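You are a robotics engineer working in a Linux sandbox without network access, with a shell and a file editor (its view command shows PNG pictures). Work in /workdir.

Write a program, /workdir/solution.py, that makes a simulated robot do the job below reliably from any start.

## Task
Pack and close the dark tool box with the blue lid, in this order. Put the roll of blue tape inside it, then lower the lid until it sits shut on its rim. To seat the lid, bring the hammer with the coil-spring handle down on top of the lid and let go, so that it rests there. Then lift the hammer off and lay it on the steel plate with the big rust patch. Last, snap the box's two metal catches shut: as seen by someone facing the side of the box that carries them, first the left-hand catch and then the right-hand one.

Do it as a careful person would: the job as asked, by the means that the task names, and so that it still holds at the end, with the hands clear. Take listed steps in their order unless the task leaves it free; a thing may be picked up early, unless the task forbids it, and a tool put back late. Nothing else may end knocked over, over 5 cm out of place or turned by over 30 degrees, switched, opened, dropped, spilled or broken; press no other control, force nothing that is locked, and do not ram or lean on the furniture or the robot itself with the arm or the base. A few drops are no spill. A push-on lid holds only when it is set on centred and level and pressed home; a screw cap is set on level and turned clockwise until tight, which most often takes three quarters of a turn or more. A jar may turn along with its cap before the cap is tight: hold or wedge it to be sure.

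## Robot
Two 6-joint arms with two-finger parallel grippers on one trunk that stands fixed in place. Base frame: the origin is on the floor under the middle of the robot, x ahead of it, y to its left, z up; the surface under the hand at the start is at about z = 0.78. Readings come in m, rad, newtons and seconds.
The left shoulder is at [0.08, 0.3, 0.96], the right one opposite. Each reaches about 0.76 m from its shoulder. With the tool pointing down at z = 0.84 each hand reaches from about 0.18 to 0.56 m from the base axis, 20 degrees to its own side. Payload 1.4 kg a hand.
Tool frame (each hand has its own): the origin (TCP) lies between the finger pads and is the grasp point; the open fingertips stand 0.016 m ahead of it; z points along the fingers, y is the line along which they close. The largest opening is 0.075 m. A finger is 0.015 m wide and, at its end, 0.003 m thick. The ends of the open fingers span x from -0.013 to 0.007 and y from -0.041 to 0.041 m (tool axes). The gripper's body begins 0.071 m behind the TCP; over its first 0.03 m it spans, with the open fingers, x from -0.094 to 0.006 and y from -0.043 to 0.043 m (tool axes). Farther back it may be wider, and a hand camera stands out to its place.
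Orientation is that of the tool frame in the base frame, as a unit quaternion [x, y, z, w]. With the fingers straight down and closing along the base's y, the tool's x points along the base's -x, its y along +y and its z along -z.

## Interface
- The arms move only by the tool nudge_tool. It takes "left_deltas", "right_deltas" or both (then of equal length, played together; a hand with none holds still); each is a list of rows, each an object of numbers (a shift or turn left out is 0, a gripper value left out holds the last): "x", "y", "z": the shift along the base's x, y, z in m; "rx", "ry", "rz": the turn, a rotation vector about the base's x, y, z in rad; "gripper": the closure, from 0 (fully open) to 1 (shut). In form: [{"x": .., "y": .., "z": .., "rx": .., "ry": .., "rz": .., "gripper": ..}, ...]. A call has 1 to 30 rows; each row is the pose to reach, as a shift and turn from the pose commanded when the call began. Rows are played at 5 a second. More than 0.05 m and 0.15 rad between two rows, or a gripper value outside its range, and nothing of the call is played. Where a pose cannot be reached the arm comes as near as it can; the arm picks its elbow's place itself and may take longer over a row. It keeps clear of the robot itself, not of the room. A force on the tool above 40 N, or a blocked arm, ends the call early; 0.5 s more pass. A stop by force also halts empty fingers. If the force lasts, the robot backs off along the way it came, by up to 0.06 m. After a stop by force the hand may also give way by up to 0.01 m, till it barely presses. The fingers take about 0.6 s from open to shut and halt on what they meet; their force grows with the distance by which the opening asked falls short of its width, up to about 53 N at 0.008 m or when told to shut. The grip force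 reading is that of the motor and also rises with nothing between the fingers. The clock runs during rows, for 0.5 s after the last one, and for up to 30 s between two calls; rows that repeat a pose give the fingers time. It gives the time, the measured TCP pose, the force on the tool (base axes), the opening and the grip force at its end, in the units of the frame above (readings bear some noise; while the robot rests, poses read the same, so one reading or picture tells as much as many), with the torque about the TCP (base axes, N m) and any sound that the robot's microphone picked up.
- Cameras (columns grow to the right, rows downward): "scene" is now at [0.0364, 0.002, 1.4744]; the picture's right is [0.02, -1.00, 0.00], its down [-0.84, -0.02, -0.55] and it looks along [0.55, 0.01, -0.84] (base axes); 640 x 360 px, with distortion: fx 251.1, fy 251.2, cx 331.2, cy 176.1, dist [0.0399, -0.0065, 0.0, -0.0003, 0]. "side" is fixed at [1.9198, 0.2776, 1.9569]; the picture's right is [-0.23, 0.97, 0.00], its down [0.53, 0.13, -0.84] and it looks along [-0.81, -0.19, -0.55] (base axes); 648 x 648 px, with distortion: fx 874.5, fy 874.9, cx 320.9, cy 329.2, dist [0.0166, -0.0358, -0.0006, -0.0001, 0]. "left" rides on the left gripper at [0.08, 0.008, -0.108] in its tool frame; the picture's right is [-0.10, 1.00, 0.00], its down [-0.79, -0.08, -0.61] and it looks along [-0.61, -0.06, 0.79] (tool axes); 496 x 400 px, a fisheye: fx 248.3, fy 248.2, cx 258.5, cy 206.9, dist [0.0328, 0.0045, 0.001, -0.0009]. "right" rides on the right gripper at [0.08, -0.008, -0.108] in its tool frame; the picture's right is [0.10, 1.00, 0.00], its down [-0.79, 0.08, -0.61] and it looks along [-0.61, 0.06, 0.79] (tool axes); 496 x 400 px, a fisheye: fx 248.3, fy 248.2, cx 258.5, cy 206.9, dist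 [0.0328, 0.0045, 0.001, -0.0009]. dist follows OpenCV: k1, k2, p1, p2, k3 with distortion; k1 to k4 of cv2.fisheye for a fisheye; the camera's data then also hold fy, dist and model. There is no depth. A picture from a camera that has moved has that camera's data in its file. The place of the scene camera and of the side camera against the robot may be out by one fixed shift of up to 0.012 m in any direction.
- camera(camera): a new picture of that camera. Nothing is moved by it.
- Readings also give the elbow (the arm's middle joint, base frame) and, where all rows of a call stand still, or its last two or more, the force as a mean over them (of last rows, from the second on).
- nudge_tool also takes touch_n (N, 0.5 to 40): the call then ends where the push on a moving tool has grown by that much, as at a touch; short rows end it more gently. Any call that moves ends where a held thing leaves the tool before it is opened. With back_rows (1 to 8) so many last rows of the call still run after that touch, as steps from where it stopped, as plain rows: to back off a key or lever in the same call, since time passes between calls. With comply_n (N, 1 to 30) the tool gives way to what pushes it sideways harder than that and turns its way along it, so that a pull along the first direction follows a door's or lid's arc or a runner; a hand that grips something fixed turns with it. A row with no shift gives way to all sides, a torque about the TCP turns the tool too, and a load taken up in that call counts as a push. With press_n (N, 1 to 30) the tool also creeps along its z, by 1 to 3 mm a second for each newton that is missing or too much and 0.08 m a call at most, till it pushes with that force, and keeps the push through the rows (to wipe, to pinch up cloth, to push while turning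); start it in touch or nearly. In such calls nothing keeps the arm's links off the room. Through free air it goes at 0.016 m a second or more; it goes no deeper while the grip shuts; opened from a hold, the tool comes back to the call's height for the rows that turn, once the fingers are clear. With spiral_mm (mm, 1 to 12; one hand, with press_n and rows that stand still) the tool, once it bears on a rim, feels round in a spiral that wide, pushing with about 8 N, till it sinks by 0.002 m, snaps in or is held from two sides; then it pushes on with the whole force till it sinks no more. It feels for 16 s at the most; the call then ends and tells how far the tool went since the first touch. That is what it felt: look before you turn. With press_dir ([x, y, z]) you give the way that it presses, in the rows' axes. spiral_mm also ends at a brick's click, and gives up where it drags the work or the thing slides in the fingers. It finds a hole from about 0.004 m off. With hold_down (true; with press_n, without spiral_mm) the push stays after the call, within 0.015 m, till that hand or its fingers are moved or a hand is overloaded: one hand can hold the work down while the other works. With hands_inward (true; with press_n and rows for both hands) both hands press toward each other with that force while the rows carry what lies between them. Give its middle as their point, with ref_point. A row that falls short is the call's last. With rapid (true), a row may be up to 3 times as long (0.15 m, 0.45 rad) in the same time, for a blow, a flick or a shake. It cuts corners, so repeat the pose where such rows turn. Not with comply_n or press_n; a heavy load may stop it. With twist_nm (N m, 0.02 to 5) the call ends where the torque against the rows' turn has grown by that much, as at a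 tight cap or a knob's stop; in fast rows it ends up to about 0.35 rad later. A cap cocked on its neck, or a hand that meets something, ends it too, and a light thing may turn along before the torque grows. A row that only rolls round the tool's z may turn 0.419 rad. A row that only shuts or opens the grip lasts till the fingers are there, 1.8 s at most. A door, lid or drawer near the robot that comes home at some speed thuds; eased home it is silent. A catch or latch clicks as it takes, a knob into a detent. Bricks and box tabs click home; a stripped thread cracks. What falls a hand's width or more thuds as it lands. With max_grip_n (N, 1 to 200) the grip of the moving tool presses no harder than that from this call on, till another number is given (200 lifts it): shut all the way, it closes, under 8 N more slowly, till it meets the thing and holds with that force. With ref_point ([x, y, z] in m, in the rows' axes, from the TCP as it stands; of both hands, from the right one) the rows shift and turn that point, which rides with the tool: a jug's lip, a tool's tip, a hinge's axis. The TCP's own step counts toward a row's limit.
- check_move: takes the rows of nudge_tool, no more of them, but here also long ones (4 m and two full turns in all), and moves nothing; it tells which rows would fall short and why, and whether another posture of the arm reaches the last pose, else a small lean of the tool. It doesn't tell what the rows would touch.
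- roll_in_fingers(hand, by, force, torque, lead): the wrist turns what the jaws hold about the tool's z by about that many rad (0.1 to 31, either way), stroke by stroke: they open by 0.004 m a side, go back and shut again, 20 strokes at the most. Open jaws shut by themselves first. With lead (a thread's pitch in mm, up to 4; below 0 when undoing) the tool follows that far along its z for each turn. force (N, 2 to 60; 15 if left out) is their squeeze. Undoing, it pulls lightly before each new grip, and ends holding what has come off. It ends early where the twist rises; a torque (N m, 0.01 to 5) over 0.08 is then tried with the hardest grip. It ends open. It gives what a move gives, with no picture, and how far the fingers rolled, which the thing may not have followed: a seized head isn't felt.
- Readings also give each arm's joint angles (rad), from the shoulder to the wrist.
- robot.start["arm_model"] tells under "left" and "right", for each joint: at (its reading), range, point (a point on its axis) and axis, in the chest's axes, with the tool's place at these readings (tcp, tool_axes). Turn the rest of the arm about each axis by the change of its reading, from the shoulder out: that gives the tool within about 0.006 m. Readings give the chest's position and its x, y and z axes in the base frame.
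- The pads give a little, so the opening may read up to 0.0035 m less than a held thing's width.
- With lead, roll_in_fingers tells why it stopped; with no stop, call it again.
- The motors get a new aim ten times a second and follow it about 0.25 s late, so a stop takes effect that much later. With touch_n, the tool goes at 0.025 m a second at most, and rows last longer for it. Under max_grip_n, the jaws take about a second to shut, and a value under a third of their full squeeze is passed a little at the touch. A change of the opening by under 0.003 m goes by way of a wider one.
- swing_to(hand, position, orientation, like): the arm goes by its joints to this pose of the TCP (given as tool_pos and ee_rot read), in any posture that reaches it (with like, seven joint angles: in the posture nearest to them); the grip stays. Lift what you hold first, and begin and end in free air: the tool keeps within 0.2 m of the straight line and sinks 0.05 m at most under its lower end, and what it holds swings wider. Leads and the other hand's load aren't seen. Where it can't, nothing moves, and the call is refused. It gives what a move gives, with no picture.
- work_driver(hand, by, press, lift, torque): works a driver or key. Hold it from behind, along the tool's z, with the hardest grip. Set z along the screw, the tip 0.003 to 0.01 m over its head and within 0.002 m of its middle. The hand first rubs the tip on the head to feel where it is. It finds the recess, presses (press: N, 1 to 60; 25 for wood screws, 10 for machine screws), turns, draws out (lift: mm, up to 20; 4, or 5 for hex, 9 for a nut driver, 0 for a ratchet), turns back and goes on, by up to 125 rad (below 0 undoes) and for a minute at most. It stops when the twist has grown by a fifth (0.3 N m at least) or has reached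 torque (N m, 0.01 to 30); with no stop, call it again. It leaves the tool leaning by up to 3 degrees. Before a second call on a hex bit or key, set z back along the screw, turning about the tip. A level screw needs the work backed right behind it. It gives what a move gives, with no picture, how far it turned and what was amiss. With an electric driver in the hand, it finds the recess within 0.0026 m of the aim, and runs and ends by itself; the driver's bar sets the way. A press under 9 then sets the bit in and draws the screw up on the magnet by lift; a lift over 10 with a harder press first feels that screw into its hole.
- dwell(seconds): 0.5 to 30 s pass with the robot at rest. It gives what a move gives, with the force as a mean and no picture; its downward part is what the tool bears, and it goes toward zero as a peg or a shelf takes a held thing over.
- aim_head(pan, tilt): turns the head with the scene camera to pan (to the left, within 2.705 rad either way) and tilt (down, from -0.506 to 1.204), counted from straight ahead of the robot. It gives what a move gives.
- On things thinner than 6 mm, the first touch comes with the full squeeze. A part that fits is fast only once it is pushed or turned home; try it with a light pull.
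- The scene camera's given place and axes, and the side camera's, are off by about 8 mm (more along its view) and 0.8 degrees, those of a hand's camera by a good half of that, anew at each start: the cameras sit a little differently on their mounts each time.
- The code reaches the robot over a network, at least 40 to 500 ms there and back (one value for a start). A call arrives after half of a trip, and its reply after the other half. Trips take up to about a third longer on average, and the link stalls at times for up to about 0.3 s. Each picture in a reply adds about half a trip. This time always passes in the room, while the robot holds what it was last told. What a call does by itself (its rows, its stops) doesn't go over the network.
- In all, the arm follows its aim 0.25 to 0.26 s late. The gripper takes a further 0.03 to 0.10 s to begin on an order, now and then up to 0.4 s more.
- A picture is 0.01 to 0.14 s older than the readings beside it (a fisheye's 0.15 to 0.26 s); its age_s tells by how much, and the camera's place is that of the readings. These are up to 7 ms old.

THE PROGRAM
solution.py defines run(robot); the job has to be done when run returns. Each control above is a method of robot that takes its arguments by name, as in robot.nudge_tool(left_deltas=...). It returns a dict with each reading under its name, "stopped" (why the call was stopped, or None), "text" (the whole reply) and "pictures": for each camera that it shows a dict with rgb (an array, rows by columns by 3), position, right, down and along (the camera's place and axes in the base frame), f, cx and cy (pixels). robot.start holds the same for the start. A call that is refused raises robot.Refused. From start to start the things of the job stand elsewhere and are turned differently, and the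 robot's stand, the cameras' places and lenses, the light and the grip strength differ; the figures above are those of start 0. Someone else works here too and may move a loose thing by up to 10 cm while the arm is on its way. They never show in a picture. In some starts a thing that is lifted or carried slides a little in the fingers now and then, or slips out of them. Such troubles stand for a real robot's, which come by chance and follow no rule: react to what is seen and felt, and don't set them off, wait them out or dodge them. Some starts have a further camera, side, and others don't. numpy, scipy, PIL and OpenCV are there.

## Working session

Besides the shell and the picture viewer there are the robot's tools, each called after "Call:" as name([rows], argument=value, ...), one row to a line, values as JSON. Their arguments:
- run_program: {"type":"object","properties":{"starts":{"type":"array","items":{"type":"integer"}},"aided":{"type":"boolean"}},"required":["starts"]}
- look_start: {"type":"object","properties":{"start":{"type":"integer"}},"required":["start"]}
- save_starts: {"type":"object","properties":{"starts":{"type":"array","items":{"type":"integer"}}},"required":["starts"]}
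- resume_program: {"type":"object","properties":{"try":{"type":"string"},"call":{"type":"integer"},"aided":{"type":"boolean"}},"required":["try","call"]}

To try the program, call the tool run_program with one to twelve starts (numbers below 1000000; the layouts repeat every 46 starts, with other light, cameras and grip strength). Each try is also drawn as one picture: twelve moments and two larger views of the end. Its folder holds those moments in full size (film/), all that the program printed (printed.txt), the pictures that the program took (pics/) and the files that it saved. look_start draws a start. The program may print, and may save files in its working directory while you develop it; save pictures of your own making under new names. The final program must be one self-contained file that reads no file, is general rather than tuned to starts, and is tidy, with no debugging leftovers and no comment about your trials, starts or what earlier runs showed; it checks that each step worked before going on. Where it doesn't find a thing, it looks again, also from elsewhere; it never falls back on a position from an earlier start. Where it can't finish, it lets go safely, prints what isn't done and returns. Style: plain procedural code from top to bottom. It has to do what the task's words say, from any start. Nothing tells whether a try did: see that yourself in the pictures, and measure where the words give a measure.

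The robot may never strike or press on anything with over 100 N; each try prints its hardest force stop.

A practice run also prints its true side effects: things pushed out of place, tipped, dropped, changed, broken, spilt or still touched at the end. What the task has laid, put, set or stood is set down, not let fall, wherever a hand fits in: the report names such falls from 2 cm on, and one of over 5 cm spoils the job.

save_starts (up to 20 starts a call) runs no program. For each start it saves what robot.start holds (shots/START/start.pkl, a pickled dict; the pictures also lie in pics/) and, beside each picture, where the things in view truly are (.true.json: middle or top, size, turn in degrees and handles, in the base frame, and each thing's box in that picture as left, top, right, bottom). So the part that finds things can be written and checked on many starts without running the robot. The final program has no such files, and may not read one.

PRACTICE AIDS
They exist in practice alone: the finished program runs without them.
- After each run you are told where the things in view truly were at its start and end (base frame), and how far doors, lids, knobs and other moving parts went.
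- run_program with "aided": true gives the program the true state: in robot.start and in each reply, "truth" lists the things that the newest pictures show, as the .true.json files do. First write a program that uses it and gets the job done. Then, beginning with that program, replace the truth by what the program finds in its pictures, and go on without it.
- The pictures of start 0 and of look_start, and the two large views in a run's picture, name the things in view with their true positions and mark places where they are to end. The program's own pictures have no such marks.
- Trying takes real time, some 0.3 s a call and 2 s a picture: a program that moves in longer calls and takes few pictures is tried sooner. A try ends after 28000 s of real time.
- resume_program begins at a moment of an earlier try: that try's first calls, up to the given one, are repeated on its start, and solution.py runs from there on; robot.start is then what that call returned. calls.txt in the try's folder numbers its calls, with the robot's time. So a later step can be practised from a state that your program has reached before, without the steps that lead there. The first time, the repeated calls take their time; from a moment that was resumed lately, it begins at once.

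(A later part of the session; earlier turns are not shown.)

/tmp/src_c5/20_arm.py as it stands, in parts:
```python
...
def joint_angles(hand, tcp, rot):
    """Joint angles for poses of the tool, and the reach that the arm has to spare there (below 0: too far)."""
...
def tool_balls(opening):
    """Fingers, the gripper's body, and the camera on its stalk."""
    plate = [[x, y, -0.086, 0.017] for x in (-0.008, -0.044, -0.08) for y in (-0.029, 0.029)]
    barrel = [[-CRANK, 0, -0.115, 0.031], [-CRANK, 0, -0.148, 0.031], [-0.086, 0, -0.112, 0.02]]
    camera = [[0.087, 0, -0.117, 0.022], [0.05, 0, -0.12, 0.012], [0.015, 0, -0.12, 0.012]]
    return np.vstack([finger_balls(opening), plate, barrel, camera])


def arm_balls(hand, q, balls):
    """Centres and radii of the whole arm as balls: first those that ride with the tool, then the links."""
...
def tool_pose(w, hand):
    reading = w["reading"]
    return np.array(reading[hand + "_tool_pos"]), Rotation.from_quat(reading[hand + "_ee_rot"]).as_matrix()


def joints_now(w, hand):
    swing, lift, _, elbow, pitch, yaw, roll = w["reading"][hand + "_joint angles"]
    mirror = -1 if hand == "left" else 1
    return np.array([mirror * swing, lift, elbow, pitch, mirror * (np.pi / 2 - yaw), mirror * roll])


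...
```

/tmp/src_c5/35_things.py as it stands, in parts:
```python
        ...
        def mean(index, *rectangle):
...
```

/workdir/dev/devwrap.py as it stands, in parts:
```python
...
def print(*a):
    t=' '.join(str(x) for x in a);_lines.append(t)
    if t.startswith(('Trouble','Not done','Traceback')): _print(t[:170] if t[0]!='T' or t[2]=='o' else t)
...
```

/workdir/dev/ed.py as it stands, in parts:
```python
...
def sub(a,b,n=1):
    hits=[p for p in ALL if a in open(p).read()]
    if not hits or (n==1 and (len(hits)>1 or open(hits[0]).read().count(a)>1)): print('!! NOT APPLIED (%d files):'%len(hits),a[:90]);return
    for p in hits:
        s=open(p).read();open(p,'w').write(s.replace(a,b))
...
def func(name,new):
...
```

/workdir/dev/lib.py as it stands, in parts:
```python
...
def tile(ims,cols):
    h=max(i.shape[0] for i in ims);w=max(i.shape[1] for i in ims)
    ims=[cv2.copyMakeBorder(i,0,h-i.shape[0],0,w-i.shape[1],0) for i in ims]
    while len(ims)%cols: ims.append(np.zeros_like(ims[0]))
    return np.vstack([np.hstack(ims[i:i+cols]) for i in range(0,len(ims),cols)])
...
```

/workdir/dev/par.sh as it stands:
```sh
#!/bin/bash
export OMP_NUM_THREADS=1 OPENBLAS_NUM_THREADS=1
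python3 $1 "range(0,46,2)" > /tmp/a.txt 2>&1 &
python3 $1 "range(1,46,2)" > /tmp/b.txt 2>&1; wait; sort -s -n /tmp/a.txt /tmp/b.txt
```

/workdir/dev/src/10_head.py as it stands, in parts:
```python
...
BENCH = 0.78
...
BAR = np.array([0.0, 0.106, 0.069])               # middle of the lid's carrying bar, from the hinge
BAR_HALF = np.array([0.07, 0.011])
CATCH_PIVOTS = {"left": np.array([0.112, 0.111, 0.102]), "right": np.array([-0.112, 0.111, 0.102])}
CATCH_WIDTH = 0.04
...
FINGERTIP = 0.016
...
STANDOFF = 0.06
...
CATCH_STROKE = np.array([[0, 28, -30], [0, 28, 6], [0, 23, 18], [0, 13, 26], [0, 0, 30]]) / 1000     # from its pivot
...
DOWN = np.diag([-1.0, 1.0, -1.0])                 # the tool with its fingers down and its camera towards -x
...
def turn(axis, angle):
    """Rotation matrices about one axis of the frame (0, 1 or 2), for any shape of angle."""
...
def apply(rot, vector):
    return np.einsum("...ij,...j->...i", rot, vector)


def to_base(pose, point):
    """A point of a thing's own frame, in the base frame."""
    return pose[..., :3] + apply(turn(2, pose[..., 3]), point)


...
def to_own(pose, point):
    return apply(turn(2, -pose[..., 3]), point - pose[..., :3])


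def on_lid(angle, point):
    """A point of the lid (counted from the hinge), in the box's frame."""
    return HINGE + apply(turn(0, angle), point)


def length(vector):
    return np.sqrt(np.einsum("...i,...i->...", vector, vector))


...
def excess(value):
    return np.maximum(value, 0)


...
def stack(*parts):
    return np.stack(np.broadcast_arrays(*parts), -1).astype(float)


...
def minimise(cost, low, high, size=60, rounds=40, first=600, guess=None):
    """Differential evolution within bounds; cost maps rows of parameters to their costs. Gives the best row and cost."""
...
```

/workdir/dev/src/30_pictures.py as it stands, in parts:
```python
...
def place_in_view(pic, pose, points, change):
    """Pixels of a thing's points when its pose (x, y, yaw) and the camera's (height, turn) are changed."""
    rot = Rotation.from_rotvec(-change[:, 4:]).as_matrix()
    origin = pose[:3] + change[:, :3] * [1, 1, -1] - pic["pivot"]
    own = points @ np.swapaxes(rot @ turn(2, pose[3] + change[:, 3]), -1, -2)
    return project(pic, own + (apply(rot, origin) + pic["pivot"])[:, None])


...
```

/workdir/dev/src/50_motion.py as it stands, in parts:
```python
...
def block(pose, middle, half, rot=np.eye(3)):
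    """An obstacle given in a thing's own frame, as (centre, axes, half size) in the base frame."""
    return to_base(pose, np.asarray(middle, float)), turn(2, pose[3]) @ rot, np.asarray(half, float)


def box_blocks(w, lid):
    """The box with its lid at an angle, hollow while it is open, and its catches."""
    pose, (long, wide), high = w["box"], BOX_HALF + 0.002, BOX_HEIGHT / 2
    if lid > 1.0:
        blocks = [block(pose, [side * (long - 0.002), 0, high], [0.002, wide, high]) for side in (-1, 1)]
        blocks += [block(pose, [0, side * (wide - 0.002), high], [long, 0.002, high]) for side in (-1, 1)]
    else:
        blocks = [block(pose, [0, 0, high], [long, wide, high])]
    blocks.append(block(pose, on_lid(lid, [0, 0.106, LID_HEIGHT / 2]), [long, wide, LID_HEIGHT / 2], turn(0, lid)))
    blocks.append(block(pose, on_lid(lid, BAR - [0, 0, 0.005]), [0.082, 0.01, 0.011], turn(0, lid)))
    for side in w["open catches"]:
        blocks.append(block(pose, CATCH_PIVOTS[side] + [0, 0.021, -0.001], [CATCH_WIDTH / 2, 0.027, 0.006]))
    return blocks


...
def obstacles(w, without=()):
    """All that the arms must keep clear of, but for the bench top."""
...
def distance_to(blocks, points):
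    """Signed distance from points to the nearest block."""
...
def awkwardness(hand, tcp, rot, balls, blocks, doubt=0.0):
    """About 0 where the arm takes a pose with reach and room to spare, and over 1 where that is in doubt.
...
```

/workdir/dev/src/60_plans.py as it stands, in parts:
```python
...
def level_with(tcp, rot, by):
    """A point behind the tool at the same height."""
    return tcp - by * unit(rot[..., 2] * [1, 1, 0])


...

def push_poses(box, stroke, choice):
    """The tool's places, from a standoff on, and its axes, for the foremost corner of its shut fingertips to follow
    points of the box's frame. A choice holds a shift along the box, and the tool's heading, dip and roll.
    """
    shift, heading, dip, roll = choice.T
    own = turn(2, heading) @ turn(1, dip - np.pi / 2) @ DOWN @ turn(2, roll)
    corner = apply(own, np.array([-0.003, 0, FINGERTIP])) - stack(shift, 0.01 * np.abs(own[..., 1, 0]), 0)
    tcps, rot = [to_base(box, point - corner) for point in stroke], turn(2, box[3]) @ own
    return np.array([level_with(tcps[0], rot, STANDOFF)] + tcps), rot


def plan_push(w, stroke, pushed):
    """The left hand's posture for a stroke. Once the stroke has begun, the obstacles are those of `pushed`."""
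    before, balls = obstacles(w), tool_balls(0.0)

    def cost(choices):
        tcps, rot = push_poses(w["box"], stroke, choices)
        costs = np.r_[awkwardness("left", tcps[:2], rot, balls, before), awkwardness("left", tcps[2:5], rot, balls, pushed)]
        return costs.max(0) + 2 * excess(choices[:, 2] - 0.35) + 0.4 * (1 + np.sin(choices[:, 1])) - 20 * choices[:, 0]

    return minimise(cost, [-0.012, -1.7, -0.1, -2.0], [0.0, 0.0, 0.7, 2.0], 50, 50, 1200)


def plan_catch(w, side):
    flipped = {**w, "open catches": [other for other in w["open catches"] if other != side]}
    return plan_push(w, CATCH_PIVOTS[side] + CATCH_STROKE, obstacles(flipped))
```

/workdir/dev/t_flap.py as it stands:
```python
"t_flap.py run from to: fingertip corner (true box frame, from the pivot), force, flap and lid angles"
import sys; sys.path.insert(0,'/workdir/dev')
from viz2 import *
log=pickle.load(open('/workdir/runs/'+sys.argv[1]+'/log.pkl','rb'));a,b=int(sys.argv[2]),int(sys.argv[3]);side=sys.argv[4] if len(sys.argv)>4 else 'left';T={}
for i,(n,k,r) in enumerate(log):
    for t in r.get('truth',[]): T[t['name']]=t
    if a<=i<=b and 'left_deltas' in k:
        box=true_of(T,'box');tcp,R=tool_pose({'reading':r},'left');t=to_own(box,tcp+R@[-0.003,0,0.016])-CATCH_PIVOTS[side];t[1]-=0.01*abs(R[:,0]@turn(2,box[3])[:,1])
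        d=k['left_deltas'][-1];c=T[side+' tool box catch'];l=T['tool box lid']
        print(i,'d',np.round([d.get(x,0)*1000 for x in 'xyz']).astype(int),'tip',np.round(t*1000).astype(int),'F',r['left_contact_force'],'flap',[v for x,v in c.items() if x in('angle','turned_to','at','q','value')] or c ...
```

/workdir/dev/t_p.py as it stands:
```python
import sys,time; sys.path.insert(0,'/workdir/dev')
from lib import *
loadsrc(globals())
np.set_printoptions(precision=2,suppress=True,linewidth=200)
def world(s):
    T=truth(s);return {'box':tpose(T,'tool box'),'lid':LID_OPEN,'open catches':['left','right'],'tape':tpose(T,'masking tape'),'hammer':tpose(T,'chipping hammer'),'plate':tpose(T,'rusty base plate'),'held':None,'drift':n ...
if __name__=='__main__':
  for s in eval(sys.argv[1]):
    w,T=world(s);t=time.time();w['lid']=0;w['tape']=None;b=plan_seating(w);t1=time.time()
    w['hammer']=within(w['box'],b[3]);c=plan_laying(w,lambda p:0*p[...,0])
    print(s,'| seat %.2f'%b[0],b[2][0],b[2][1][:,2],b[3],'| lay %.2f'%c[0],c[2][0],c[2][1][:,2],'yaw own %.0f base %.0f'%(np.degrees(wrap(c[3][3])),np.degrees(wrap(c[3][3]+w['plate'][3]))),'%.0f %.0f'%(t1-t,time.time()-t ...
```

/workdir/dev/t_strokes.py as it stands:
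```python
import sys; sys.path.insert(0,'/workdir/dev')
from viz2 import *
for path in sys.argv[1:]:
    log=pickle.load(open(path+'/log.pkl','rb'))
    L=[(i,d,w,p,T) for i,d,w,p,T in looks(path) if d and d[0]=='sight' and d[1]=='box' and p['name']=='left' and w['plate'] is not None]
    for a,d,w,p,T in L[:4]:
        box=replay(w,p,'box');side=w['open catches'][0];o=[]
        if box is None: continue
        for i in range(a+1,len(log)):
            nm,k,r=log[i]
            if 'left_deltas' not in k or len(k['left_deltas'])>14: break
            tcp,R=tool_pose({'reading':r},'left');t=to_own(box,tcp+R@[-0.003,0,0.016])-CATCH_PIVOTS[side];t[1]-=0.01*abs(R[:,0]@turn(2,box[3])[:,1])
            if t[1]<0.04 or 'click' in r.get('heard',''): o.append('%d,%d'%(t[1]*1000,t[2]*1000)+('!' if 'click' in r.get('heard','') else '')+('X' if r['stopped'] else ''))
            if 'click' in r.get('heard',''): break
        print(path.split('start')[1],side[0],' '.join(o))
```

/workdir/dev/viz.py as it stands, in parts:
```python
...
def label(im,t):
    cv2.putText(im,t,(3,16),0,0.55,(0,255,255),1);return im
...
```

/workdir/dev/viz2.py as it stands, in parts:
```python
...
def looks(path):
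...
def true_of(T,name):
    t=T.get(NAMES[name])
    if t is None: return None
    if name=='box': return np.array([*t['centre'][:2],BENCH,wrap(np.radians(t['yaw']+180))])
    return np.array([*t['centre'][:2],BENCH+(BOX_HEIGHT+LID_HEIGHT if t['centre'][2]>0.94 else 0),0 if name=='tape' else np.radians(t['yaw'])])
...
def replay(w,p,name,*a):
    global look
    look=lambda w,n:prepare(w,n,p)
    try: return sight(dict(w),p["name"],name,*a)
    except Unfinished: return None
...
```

```bash
cd /workdir; sed -i "s/\[v for x,v in c.items() if x in('angle','turned_to','at','q','value')\] or c/c['now']/; s/l\['centre'\]\[2\]/l['now']/" dev/t_flap.py; python3 dev/t_flap.py 014_start121 167 181;echo; python3 dev/t_flap.py 014_start121 196 206; echo; python3 dev/t_flap.py 014_start121 246 256; python3 - <<'E'
import pickle
log=pickle.load(open('/workdir/runs/014_start121/log.pkl','rb'))
for i in (170,176,179): print(log[i][2]['left_joint angles'])
E
```

```text
167 d [10 -8  0] tip [-23  47 -45] F [-8.7, 0.9, 3.0] flap 90.0 box [655.  27.] -12.0 lid -0.0 
168 d [ 6 -9 -1] tip [-14  39 -45] F [-7.3, 0.9, 2.8] flap 90.0 box [655.  27.] -12.0 lid -0.0 
169 d [  7 -10  -1] tip [ -3  32 -43] F [10.0, -0.2, -2.3] flap 90.0 box [655.  27.] -12.0 lid -0.0 
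170 d [ 3 -9 -1] tip [ -4  23 -73] F [-2.8, 0.6, 0.1] flap 90.0 box [655.  27.] -12.0 lid -0.0 
171 d [ 6 -1 29] tip [  3  24 -37] F [3.3, 0.1, -1.6] flap 90.0 box [655.  27.] -12.0 lid -0.0 
172 d [-1  0 11] tip [  0  24 -35] F [3.2, 0.1, -5.2] flap 90.0 box [655.  27.] -12.0 lid -0.0 
173 d [ 2 -1 15] tip [  3  24 -20] F [6.0, -1.2, -2.8] flap 82.7 box [655.  27.] -12.0 lid -0.0 
174 d [-1 -1 12] tip [  0  23 -14] F [7.3, -0.1, -5.3] flap 72.7 box [655.  27.] -12.0 lid -0.0 
175 d [ 2 -3 12] tip [ 5 22 -2] F [13.7, -0.2, -5.0] flap 44.8 box [655.  27.] -12.0 lid -0.0 
176 d [-6 -9  9] tip [ 1 20 13] F [-8.1, 2.8, -1.0] flap 32.2 box [655.  27.] -12.0 lid -0.0 
177 d [ -2 -12  -2] tip [ 4 19 20] F [-6.6, 3.8, -0.8] flap 21.4 box [655.  26.] -12.0 lid -0.0 
178 d [ -5 -10  -9] tip [ 3 18 21] F [-4.4, 4.9, 0.8] flap 21.2 box [655.  26.] -12.0 lid -0.0 
179 d [ -5 -15  -8] tip [ 1 20 22] F [2.7, 4.4, 0.5] flap 21.2 box [652.  10.] -13.0 lid -0.0 
180 d [-23  65   0] tip [-37  50   3] F [9.5, 0.0, -3.3] flap 21.2 box [651.   9.] -12.0 lid -0.0 
181 d [10 26 19] tip [-33  74  15] F [-1.4, -0.3, -2.0] flap 21.2 box [651.   9.] -12.0 lid -0.0 

196 d [ 6  2 13] tip [  7  16 -16] F [13.0, -0.6, -6.1] flap 21.2 box [651.   9.] -12.0 lid 2.8 
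197 d [-2 -1 13] tip [  5  19 -23] F [-11.5, 1.3, -1.3] flap 21.2 box [651.   9.] -12.0 lid 1.3 
198 d [ 0 -2 15] tip [  5  17 -11] F [1.9, 1.0, -5.9] flap 21.2 box [651.   9.] -12.0 lid 3.6 
199 d [ 0 -2  9] tip [ 6 15 -4] F [6.3, -1.4, -6.8] flap 21.2 box [651.   9.] -12.0 lid 5.0 
200 d [-2 -8 11] tip [ 5 13  8] F [1.7, 1.6, -5.9] flap 17.5 box [651.   9.] -12.0 lid 8.0 
201 d [ -2 -10   3] tip [ 2 14 11] F [2.1, 5.0, -6.6] flap 14.3 box [652.   9.] -13.0 lid 8.9 
202 d [ -4 -16   2] tip [ 0 19 12] F [7.8, 2.6, -7.3] flap 14.3 box [652.  -3.] -14.0 lid 9.3 
203 d [ -6 -13   2] tip [ 1 15 12] F [-2.3, 3.6, -5.3] flap 14.3 box [649. -12.] -13.0 lid 9.8 
204 d [-23  65   0] tip [-35  43  50] F [7.6, -0.2, -1.8] flap 13.8 box [649. -12.] -13.0 lid -0.0 thud
205 d [  5  30 -37] tip [-36  72  39] F [-9.3, -1.1, 2.7] flap 13.8 box [649. -12.] -13.0 lid -0.0 
206 d [  0   1 -26] tip [-37  73   5] F [-2.3, -0.3, 1.8] flap 13.8 box [649. -12.] -13.0 lid -0.0 

246 d [ 0 -6 12] tip [  2  14 -28] F [8.0, 1.9, -5.6] flap 18.1 box [644. -44.] -13.0 lid 0.2 
247 d [ 2 -3 13] tip [  4  14 -32] F [-4.5, 3.8, -1.3] flap 18.1 box [644. -44.] -13.0 lid 1.0 
248 d [ 0 -3 12] tip [  7  15 -21] F [8.3, 1.8, -6.1] flap 18.1 box [644. -44.] -13.0 lid 1.0 
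249 d [-3 -4 13] tip [  3  14 -22] F [-11.6, 6.1, -3.9] flap 18.1 box [644. -45.] -13.0 lid 1.1 
250 d [ 0 -3 14] tip [ 6 11 -2] F [0.2, 3.2, -6.2] flap 18.1 box [643. -47.] -13.0 lid 5.5 
251 d [-3 -8  8] tip [ 5 11 -1] F [-9.0, 5.5, -2.0] flap 18.1 box [642. -54.] -13.0 lid 6.5 
252 d [-2 -6 11] tip [ 2 13  2] F [-6.2, 6.4, -6.0] flap 18.1 box [642. -55.] -13.0 lid 6.6 
253 d [ 0 -7  8] tip [ 3 14 14] F [7.5, 1.6, -6.8] flap 17.8 box [642. -63.] -14.0 lid 10.6 
254 d [-6 -9 -1] tip [ 1  6 44] F [-10.8, 7.0, -1.1] flap 0.1 box [641. -65.] -14.0 lid 15.7 click
255 d [-22  66   0] tip [-40  30  59] F [4.1, -1.6, -2.5] flap 0.1 box [640. -65.] -14.0 lid 3.1 
256 d [ 12  32 -15] tip [-36  64  62] F [-3.0, 0.4, 0.4] flap 0.1 box [640. -65.] -14.0 lid 3.1 
[0.054, 1.672, 0.0, 0.419, -0.257, 0.672, -1.618]
[0.065, 1.419, 0.0, 0.66, -0.33, 0.695, -1.614]
[0.096, 1.408, 0.0, 0.665, -0.346, 0.723, -1.6]
```

```bash
cd /workdir; cat > dev/t_clear.py <<'E'
import sys; sys.path.insert(0,'/workdir/dev')
from viz2 import *
log=pickle.load(open('/workdir/runs/'+sys.argv[1]+'/log.pkl','rb'));a,b=int(sys.argv[2]),int(sys.argv[3]);T={}
for i,(n,k,r) in enumerate(log):
    for t in r.get('truth',[]): T[t['name']]=t
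    if a<=i<=b and 'left_deltas' in k:
        box=true_of(T,'box');w={'reading':r,'box':box,'open catches':[]};tcp,R=tool_pose(w,'left');own=turn(2,-box[3])@R
        c,rad=arm_balls('left',joints_now(w,'left'),tool_balls(0));f=distance_to(box_blocks(w,0),c)-rad;f[[0,1,8,9]]=9;j=f.argmin()
        cs=[to_own(box,tcp+R@[-0.094,s*0.043,-0.071])-CATCH_PIVOTS['left'] for s in (-1,1)]
        print(i,r['time'],'heading %.0f dip %.0f'%(np.degrees(np.arctan2(own[1,2],own[0,2])),-np.degrees(np.arcsin(own[2,2]))),'ball',j,'%.0f'%(f[j]*1000),'corners',*[np.round(x*1000).astype(int) for x in cs],'Tq',r['left_wrist_torque'])
E
python3 dev/t_clear.py 014_start121 172 179; python3 dev/t_clear.py 014_start121 194 203; ls runs/014_start121/film; python3 - <<'E'
import cv2,glob,numpy as np
f=sorted(glob.glob('/workdir/runs/014_start121/film/*.png'))[8:11];ims=[cv2.imread(x) for x in f];print(ims[0].shape)
h,w=ims[0].shape[:2]
cv2.imwrite('/workdir/dev/m0.png',np.hstack([cv2.resize(np.clip(255*(i[int(h*.08):int(h*.5),int(w*.3):int(w*.62)]/255.)**.6,0,255).astype(np.uint8),(500,370),interpolation=cv2.INTER_CUBIC) for i in ims]))
E
```

```text
172 415.0 heading -43 dip 7 ball 7 22 corners [-131   24  -57] [-117   23   28] Tq [0.02, -0.08, 0.0]
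173 416.6 heading -43 dip 7 ball 7 21 corners [-128   23  -41] [-114   23   44] Tq [0.03, 0.02, -0.02]
174 418.1 heading -43 dip 7 ball 7 21 corners [-131   23  -34] [-116   22   51] Tq [0.03, -0.15, -0.01]
175 419.8 heading -43 dip 7 ball 7 20 corners [-126   22  -23] [-111   22   62] Tq [-0.05, 0.05, -0.06]
176 421.3 heading -42 dip 7 ball 7 16 corners [-129   18  -11] [-117   17   74] Tq [-0.05, -0.12, -0.21]
177 422.9 heading -43 dip 7 ball 7 16 corners [-127   18   -3] [-113   17   82] Tq [0.02, -0.17, -0.32]
178 424.5 heading -42 dip 6 ball 7 15 corners [-127   17   -3] [-115   16   82] Tq [0.01, -0.02, -0.54]
179 426.0 heading -41 dip 6 ball 7 14 corners [-129   16   -4] [-118   16   81] Tq [0.0, 0.21, -0.43]
194 458.4 heading -43 dip 6 ball 7 15 corners [-124   17  -42] [-113   16   44] Tq [-0.03, -0.17, 0.02]
195 460.0 heading -43 dip 9 ball 15 12 corners [-132   14  -42] [-113   14   42] Tq [0.0, -0.06, -0.06]
196 461.6 heading -43 dip 8 ball 7 14 corners [-124   16  -34] [-108   16   50] Tq [0.05, -0.08, -0.04]
197 463.3 heading -42 dip 9 ball 7 15 corners [-127   17  -41] [-110   17   44] Tq [-0.02, -0.19, -0.03]
198 464.9 heading -43 dip 8 ball 7 14 corners [-126   16  -31] [-111   16   54] Tq [0.1, -0.19, 0.08]
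199 466.2 heading -43 dip 7 ball 7 14 corners [-125   15  -26] [-111   15   59] Tq [0.03, -0.16, 0.17]
200 467.9 heading -43 dip 7 ball 7 11 corners [-126   13  -15] [-112   12   70] Tq [0.0, -0.34, -0.09]
201 469.5 heading -42 dip 7 ball 7 9 corners [-128   11  -12] [-114   11   73] Tq [-0.02, -0.49, -0.47]
202 471.0 heading -39 dip 8 ball 7 9 corners [-130   10  -10] [-115   10   75] Tq [0.02, -0.47, -0.46]
203 472.6 heading -41 dip 8 ball 7 9 corners [-130   11   -8] [-115   11   77] Tq [0.09, -0.46, -0.27]
00_0s.png
01_19s.png
02_64s.png
03_102s.png
04_175s.png
05_230s.png
06_293s.png
07_358s.png
08_413s.png
09_460s.png
10_564s.png
11_615s.png
(400, 640, 3)
```

View /workdir/dev/m0.png

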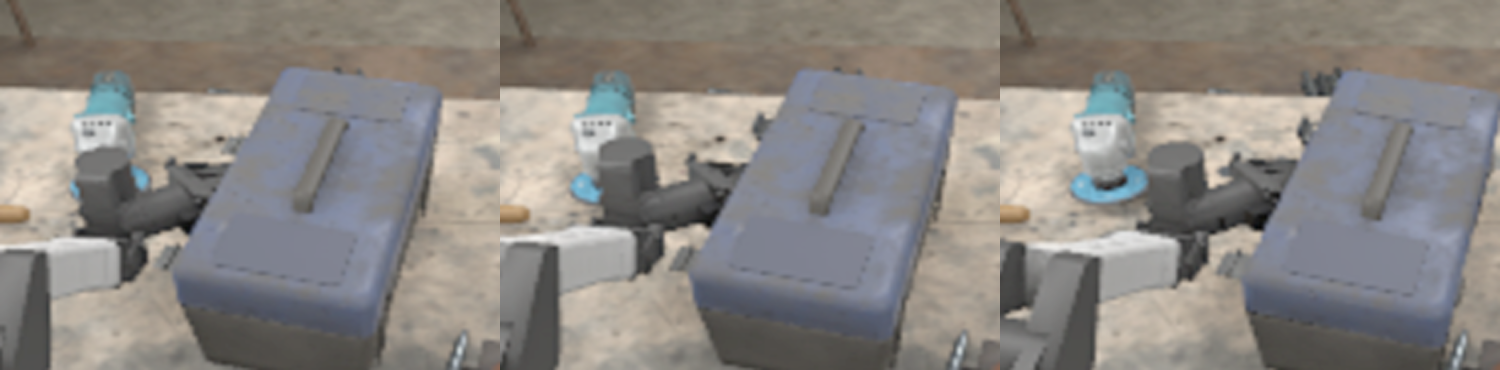

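```bash
cd /workdir; cat > dev/t_front.py <<'E'
import sys; sys.path.insert(0,'/workdir/dev')
from viz2 import *
ims=[]
for run,ids in (('014_start121',(6,261)),('014_start11',(6,)),('014_start23',(6,)),('013_start7',(173,196))):
    for i,d,w,p,T in looks('/workdir/runs/'+run):
        if i in ids:
            im=np.clip(255*(p['rgb'][:,:,::-1]/255.)**.55,0,255).astype(np.uint8)
            box=replay(w,p,'box');c=place_in_view(last['pic'],last['pose'],np.array([[0,0.105,0.125]]),last['r'][2][None])[0,0].astype(int)
            im=cv2.copyMakeBorder(im,100,100,100,100,cv2.BORDER_CONSTANT)[c[1]+30:c[1]+170,c[0]+20:c[0]+180]
            ims.append(label(cv2.resize(im,None,fx=3,fy=3,interpolation=cv2.INTER_CUBIC),'%s #%d'%(run,i)))
cv2.imwrite('/workdir/dev/m0.png',tile(ims,3))
E
python3 dev/t_front.py
```

```text
(no output)
```

View /workdir/dev/m0.png

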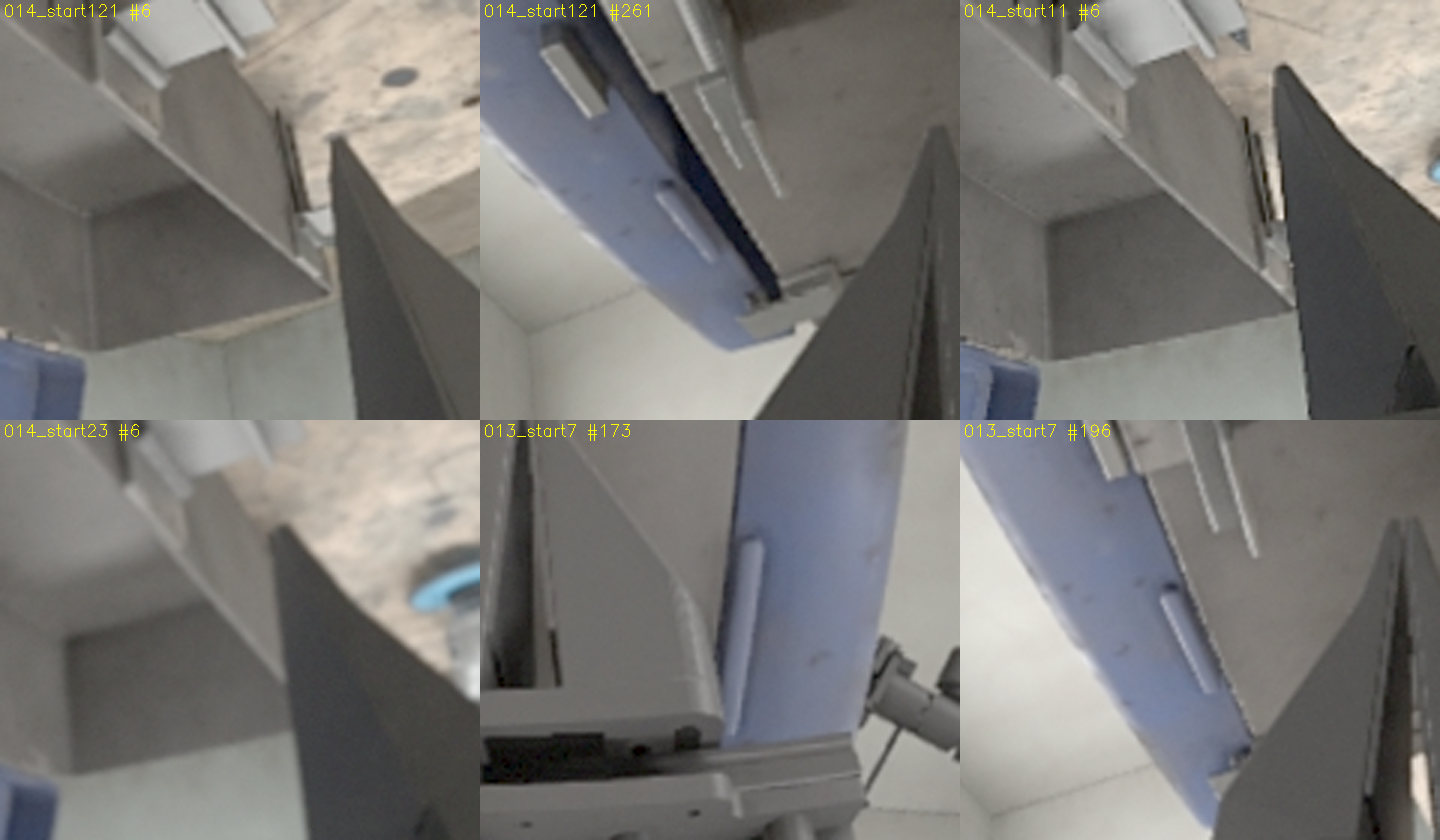

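```bash
cd /workdir; cat dev/t_c.py; python3 - <<'E'
exec(open('/workdir/dev/ed.py').read())
sub('''    blocks.append(block(pose, on_lid(lid, BAR - [0, 0, 0.005]), [0.082, 0.01, 0.011], turn(0, lid)))
''','''    blocks.append(block(pose, on_lid(lid, BAR - [0, 0, 0.005]), [0.082, 0.01, 0.011], turn(0, lid)))
    blocks.append(block(pose, on_lid(lid, LIP), LIP_HALF, turn(0, lid)))
''')
sub('''CATCH_PIVOTS = {''','''LIP, LIP_HALF = np.array([0.0, 0.213, 0.008]), np.array([0.035, 0.006, 0.004])      # on the lid's front, from the hinge
CATCH_PIVOTS = {''')
func('push_poses','''
def push_poses(box, stroke, choice):
    """The tool's places, from a standoff on, and its axes, for the fingertip nearest to the box to follow a stroke.

    The stroke is given in the box's frame. A choice holds a shift along the box, the tool's heading, dip and roll, and
    the fingers' opening.
    """
    shift, heading, dip, roll, opening = choice.T
    own = turn(2, heading) @ turn(1, dip - np.pi / 2) @ DOWN @ turn(2, roll)
    tip = apply(own, stack(-0.003, -np.sign(own[..., 1, 1]) * opening / 2, FINGERTIP))
    corner = tip + stack(-shift, -0.01 * np.abs(own[..., 1, 0]), 0.01 * np.abs(own[..., 2, 0]))
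    tcps, rot = [to_base(box, point - corner) for point in stroke], turn(2, box[3]) @ own
    return np.array([level_with(tcps[0], rot, STANDOFF)] + tcps), rot
''')
func('plan_push','''
def plan_push(w, stroke, pushed, opening=0.0):
    """The left hand's posture for a stroke. Once the stroke has begun, the obstacles are those of `pushed`."""
    before, balls = obstacles(w), tool_balls(opening)

    def cost(choices):
        tcps, rot = push_poses(w["box"], stroke, choices)
        costs = np.r_[awkwardness("left", tcps[:2], rot, balls, before),
                      awkwardness("left", tcps[2:5], rot, balls, pushed, 0.008)]
        return costs.max(0) + 2 * excess(choices[:, 2] - 0.35) + 0.4 * (1 + np.sin(choices[:, 1])) - 20 * choices[:, 0]

    roll = 0.7 if opening else 2.0
    return minimise(cost, [-0.012, -1.7, -0.1, -roll, opening], [0.0, 0.0, 0.7, roll, opening], 50, 50, 1200)
''')
func('plan_catch','''
def plan_catch(w, side, opening=0.0):
    flipped = {**w, "open catches": [other for other in w["open catches"] if other != side]}
    return plan_push(w, CATCH_PIVOTS[side] + CATCH_STROKE, obstacles(flipped), opening)
''')
E
cat > dev/t_c.py <<'E'
import sys; sys.path.insert(0,'/workdir/dev')
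from t_p import *
def info(w,side,ch):
    tcps,rot=push_poses(w['box'],CATCH_PIVOTS[side]+CATCH_STROKE,ch);q,sp=joint_angles('left',tcps,rot);b=tool_balls(ch[4]);c,r=arm_balls('left',q,b);back=np.r_[length(b[:,:3]),np.full(12,.17)]>0.06
    f=(distance_to(box_blocks(dict(w,**{'open catches':['right']}),0),c)-r)[:5,back].min();h=(c[...,2]-r-BENCH)[:,back].min()
    return 'h%.0f d%.0f r%.0f spare %.0f box %.0f bench %.0f'%(*np.degrees(ch[1:4]),sp.min()*1000,f*1000,h*1000)
for s in eval(sys.argv[1]):
    w,T=world(s);w['lid']=0;w['tape']=None;w['hammer']=None
    a,ca=plan_catch(w,'left');b,cb=plan_catch(w,'left',0.075)
    if ca>0.3: print(s,'shut %.2f'%ca,info(w,'left',a),'| open %.2f'%cb,info(w,'left',b),flush=True)
E
dev/par.sh dev/t_c.py
```

```text
import sys; sys.path.insert(0,'/workdir/dev')
from t_why import *
for s in eval(sys.argv[1]):
    w,T=world(s);w['lid']=0;w['tape']=w['hammer']=None;d=plan_catch(w,'left');t=plan_push(w, TURNING_STROKE, obstacles(w, ["box"]))
    w['open catches']=['right'];e=plan_catch(w,'right')
    if d[1]>0.35 or e[1]>0.35: print(s,'%.2f'%d[1],d[0],'| %.2f'%e[1],e[0],'| turn %.2f'%t[1],t[0])
2 shut 1.49 h-44 d4 r67 spare 6 box 11 bench 21 | open 2.48 h-22 d7 r32 spare 10 box -3 bench 1
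29 shut 3.60 h-14 d14 r19 spare 12 box -11 bench -9 | open 3.18 h-4 d13 r18 spare 10 box -7 bench -2
31 shut 0.32 h-53 d7 r90 spare 18 box 23 bench 39 | open 0.59 h-41 d9 r40 spare 12 box 17 bench 18
43 shut 0.51 h-50 d7 r91 spare 9 box 16 bench 37 | open 1.24 h-40 d5 r40 spare 5 box 17 bench 11
```

```bash
cd /workdir; sed -i 's/    roll = 0.7 if opening else 2.0/    roll = 2.0/' dev/src/60_plans.py; cat > dev/t_c2.py <<'E'
import sys; sys.path.insert(0,'/workdir/dev')
from t_p import *
exec(open('/workdir/dev/t_c.py').read().split('for s in')[0])
for s in eval(sys.argv[1]):
  for deg in (0,4,8,11):
    w,T=world(s);w['lid']=0;w['tape']=None;w['hammer']=None
    p=to_base(w['box'],0.2*X);a=np.radians(deg);w['box']=np.r_[p+turn(2,a)@(w['box'][:3]-p),w['box'][3]+a]
    print(s,deg,*['| %.2f %s'%(c,info(w,'left',a)) for a,c in (plan_catch(w,'left',o) for o in (0,0.04,0.075))],flush=True)
E
export OMP_NUM_THREADS=1; python3 dev/t_c2.py "[2,43]" > /tmp/a.txt & python3 dev/t_c2.py "[29,19]"; wait; cat /tmp/a.txt
```

```text
29 0 | 3.59 h-14 d14 r19 spare 12 box -11 bench -9 | 3.06 h-12 d11 r27 spare 12 box -7 bench -3 | 3.19 h-4 d13 r18 spare 10 box -7 bench -2
29 4 | 1.77 h-42 d7 r71 spare 5 box 7 bench 34 | 1.63 h-43 d12 r79 spare 5 box 9 bench 24 | 1.51 h-44 d-2 r92 spare 5 box 10 bench 44
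29 8 | 0.65 h-47 d8 r69 spare 12 box 16 bench 33 | 0.63 h-46 d10 r79 spare 12 box 16 bench 21 | 0.55 h-46 d-3 r93 spare 12 box 17 bench 39
29 11 | 0.42 h-48 d9 r69 spare 14 box 18 bench 35 | 0.43 h-48 d15 r88 spare 14 box 17 bench 29 | 0.37 h-50 d-2 r92 spare 15 box 20 bench 43
19 0 | 0.18 h-64 d16 r90 spare 32 box 42 bench 55 | 0.17 h-65 d3 r83 spare 38 box 43 bench 51 | 0.15 h-66 d1 r88 spare 39 box 46 bench 49
19 4 | 0.16 h-69 d17 r90 spare 34 box 50 bench 57 | 0.15 h-70 d3 r81 spare 41 box 51 bench 51 | 0.13 h-71 d1 r88 spare 41 box 54 bench 49
19 8 | 0.14 h-73 d17 r90 spare 35 box 55 bench 58 | 0.13 h-74 d3 r80 spare 43 box 57 bench 51 | 0.12 h-75 d1 r87 spare 44 box 59 bench 49
19 11 | 0.13 h-76 d18 r90 spare 37 box 59 bench 58 | 0.13 h-76 d4 r75 spare 44 box 60 bench 51 | 0.11 h-77 d1 r87 spare 46 box 62 bench 48
2 0 | 1.49 h-44 d4 r67 spare 6 box 11 bench 21 | 1.17 h-45 d10 r80 spare 8 box 13 bench 21 | 1.05 h-45 d-3 r93 spare 9 box 14 bench 40
2 4 | 0.59 h-47 d7 r67 spare 12 box 17 bench 28 | 0.57 h-47 d12 r80 spare 12 box 16 bench 24 | 0.48 h-46 d-3 r93 spare 12 box 17 bench 39
2 8 | 0.38 h-54 d6 r90 spare 12 box 23 bench 37 | 0.36 h-53 d-0 r90 spare 12 box 24 bench 46 | 0.33 h-53 d-2 r92 spare 15 box 26 bench 43
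2 11 | 0.30 h-56 d9 r90 spare 16 box 28 bench 42 | 0.29 h-56 d1 r89 spare 18 box 28 bench 47 | 0.27 h-56 d-1 r91 spare 20 box 30 bench 45
43 0 | 0.51 h-50 d8 r91 spare 8 box 16 bench 38 | 0.48 h-48 d13 r80 spare 8 box 17 bench 25 | 0.41 h-49 d-3 r94 spare 11 box 22 bench 39
43 4 | 0.34 h-56 d8 r90 spare 8 box 28 bench 40 | 0.33 h-56 d0 r90 spare 11 box 28 bench 47 | 0.31 h-56 d-1 r92 spare 13 box 30 bench 44
43 8 | 0.27 h-59 d10 r90 spare 13 box 33 bench 45 | 0.26 h-60 d2 r87 spare 15 box 34 bench 49 | 0.24 h-60 d-0 r91 spare 17 box 35 bench 47
43 11 | 0.24 h-60 d13 r90 spare 15 box 35 bench 49 | 0.22 h-61 d3 r84 spare 18 box 36 bench 51 | 0.20 h-62 d1 r89 spare 19 box 39 bench 49
```

```bash
cd /workdir; cat > dev/t_front.py <<'E'
import sys; sys.path.insert(0,'/workdir/dev')
from viz2 import *
ims=[]
cs=np.array(list(itertools.product((-1,1),repeat=3)))*LIP_HALF+on_lid(0,LIP)
for run,ids in (('013_start7',(173,196)),('014_start11',()),('014_start12',()),):
    L=[(i,d,w,p,T) for i,d,w,p,T in looks('/workdir/runs/'+run) if d and d[0]=='sight' and d[1]=='box' and w['plate'] is not None and p['name']=='left']
    for i,d,w,p,T in L:
            im=np.clip(255*(p['rgb'][:,:,::-1]/255.)**.55,0,255).astype(np.uint8)
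            box=replay(w,p,'box');P=place_in_view(last['pic'],last['pose'],cs,last['r'][2][None])[0];c=P.mean(0).astype(int)
            im=cv2.copyMakeBorder(im,100,100,100,100,cv2.BORDER_CONSTANT)[c[1]+45:c[1]+155,c[0]+60:c[0]+140]
            im=cv2.resize(im,None,fx=3,fy=3,interpolation=cv2.INTER_CUBIC)
            for q,k in zip(P,cs): cv2.circle(im,tuple(((q-c+[40,55]+.5)*3).astype(int)),2,(0,0,255) if k[1]>0.108 else (0,255,0),-1)
            ims.append(label(im,'%s #%d'%(run[4:],i)))
cv2.imwrite('/workdir/dev/m0.png',tile(ims,6))
E
python3 dev/t_front.py; python3 dev/t_strokes.py runs/014_start{11,12,13,14,15,17,18,21,22,23,24} | awk '{print $1,$2,$(NF-3),$(NF-2),$(NF-1),$NF}' | paste - - 
```

```text
11 l 26,9 23,17 12,26 4,30!	11 r 28,2 25,13 18,21 5,29!
12 l 26,15 20,17 11,27 1,35!	12 r 28,6 22,15 16,24 5,30!
13 l 27,7 23,11 19,22 5,33!	13 r 27,6 23,17 11,27 0,34!
14 l 27,7 25,14 16,26 9,29!	14 r 27,3 26,10 23,18 9,28!
15 l 27,1 26,12 22,17 8,27!	15 r 27,-4 27,5 26,11 15,25!
17 l 27,9 26,11 18,23 5,32!	17 r 27,5 24,12 15,26 9,31!
18 l 26,7 26,7 25,9 19,26!	18 r 27,0 28,4 27,7 22,18!
21 l 28,6 26,9 20,18 16,27!	21 r 26,0 28,5 22,16 14,24!
22 l 27,1 27,11 22,20 12,26!	22 r 28,-11 28,1 26,14 16,24!
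23 l 28,1 26,12 18,26 6,30!	23 r 28,1 24,13 16,25 5,30!
24 l 28,5 27,6 24,11 15,22!	24 r 27,-1 27,3 25,14 15,24!
```

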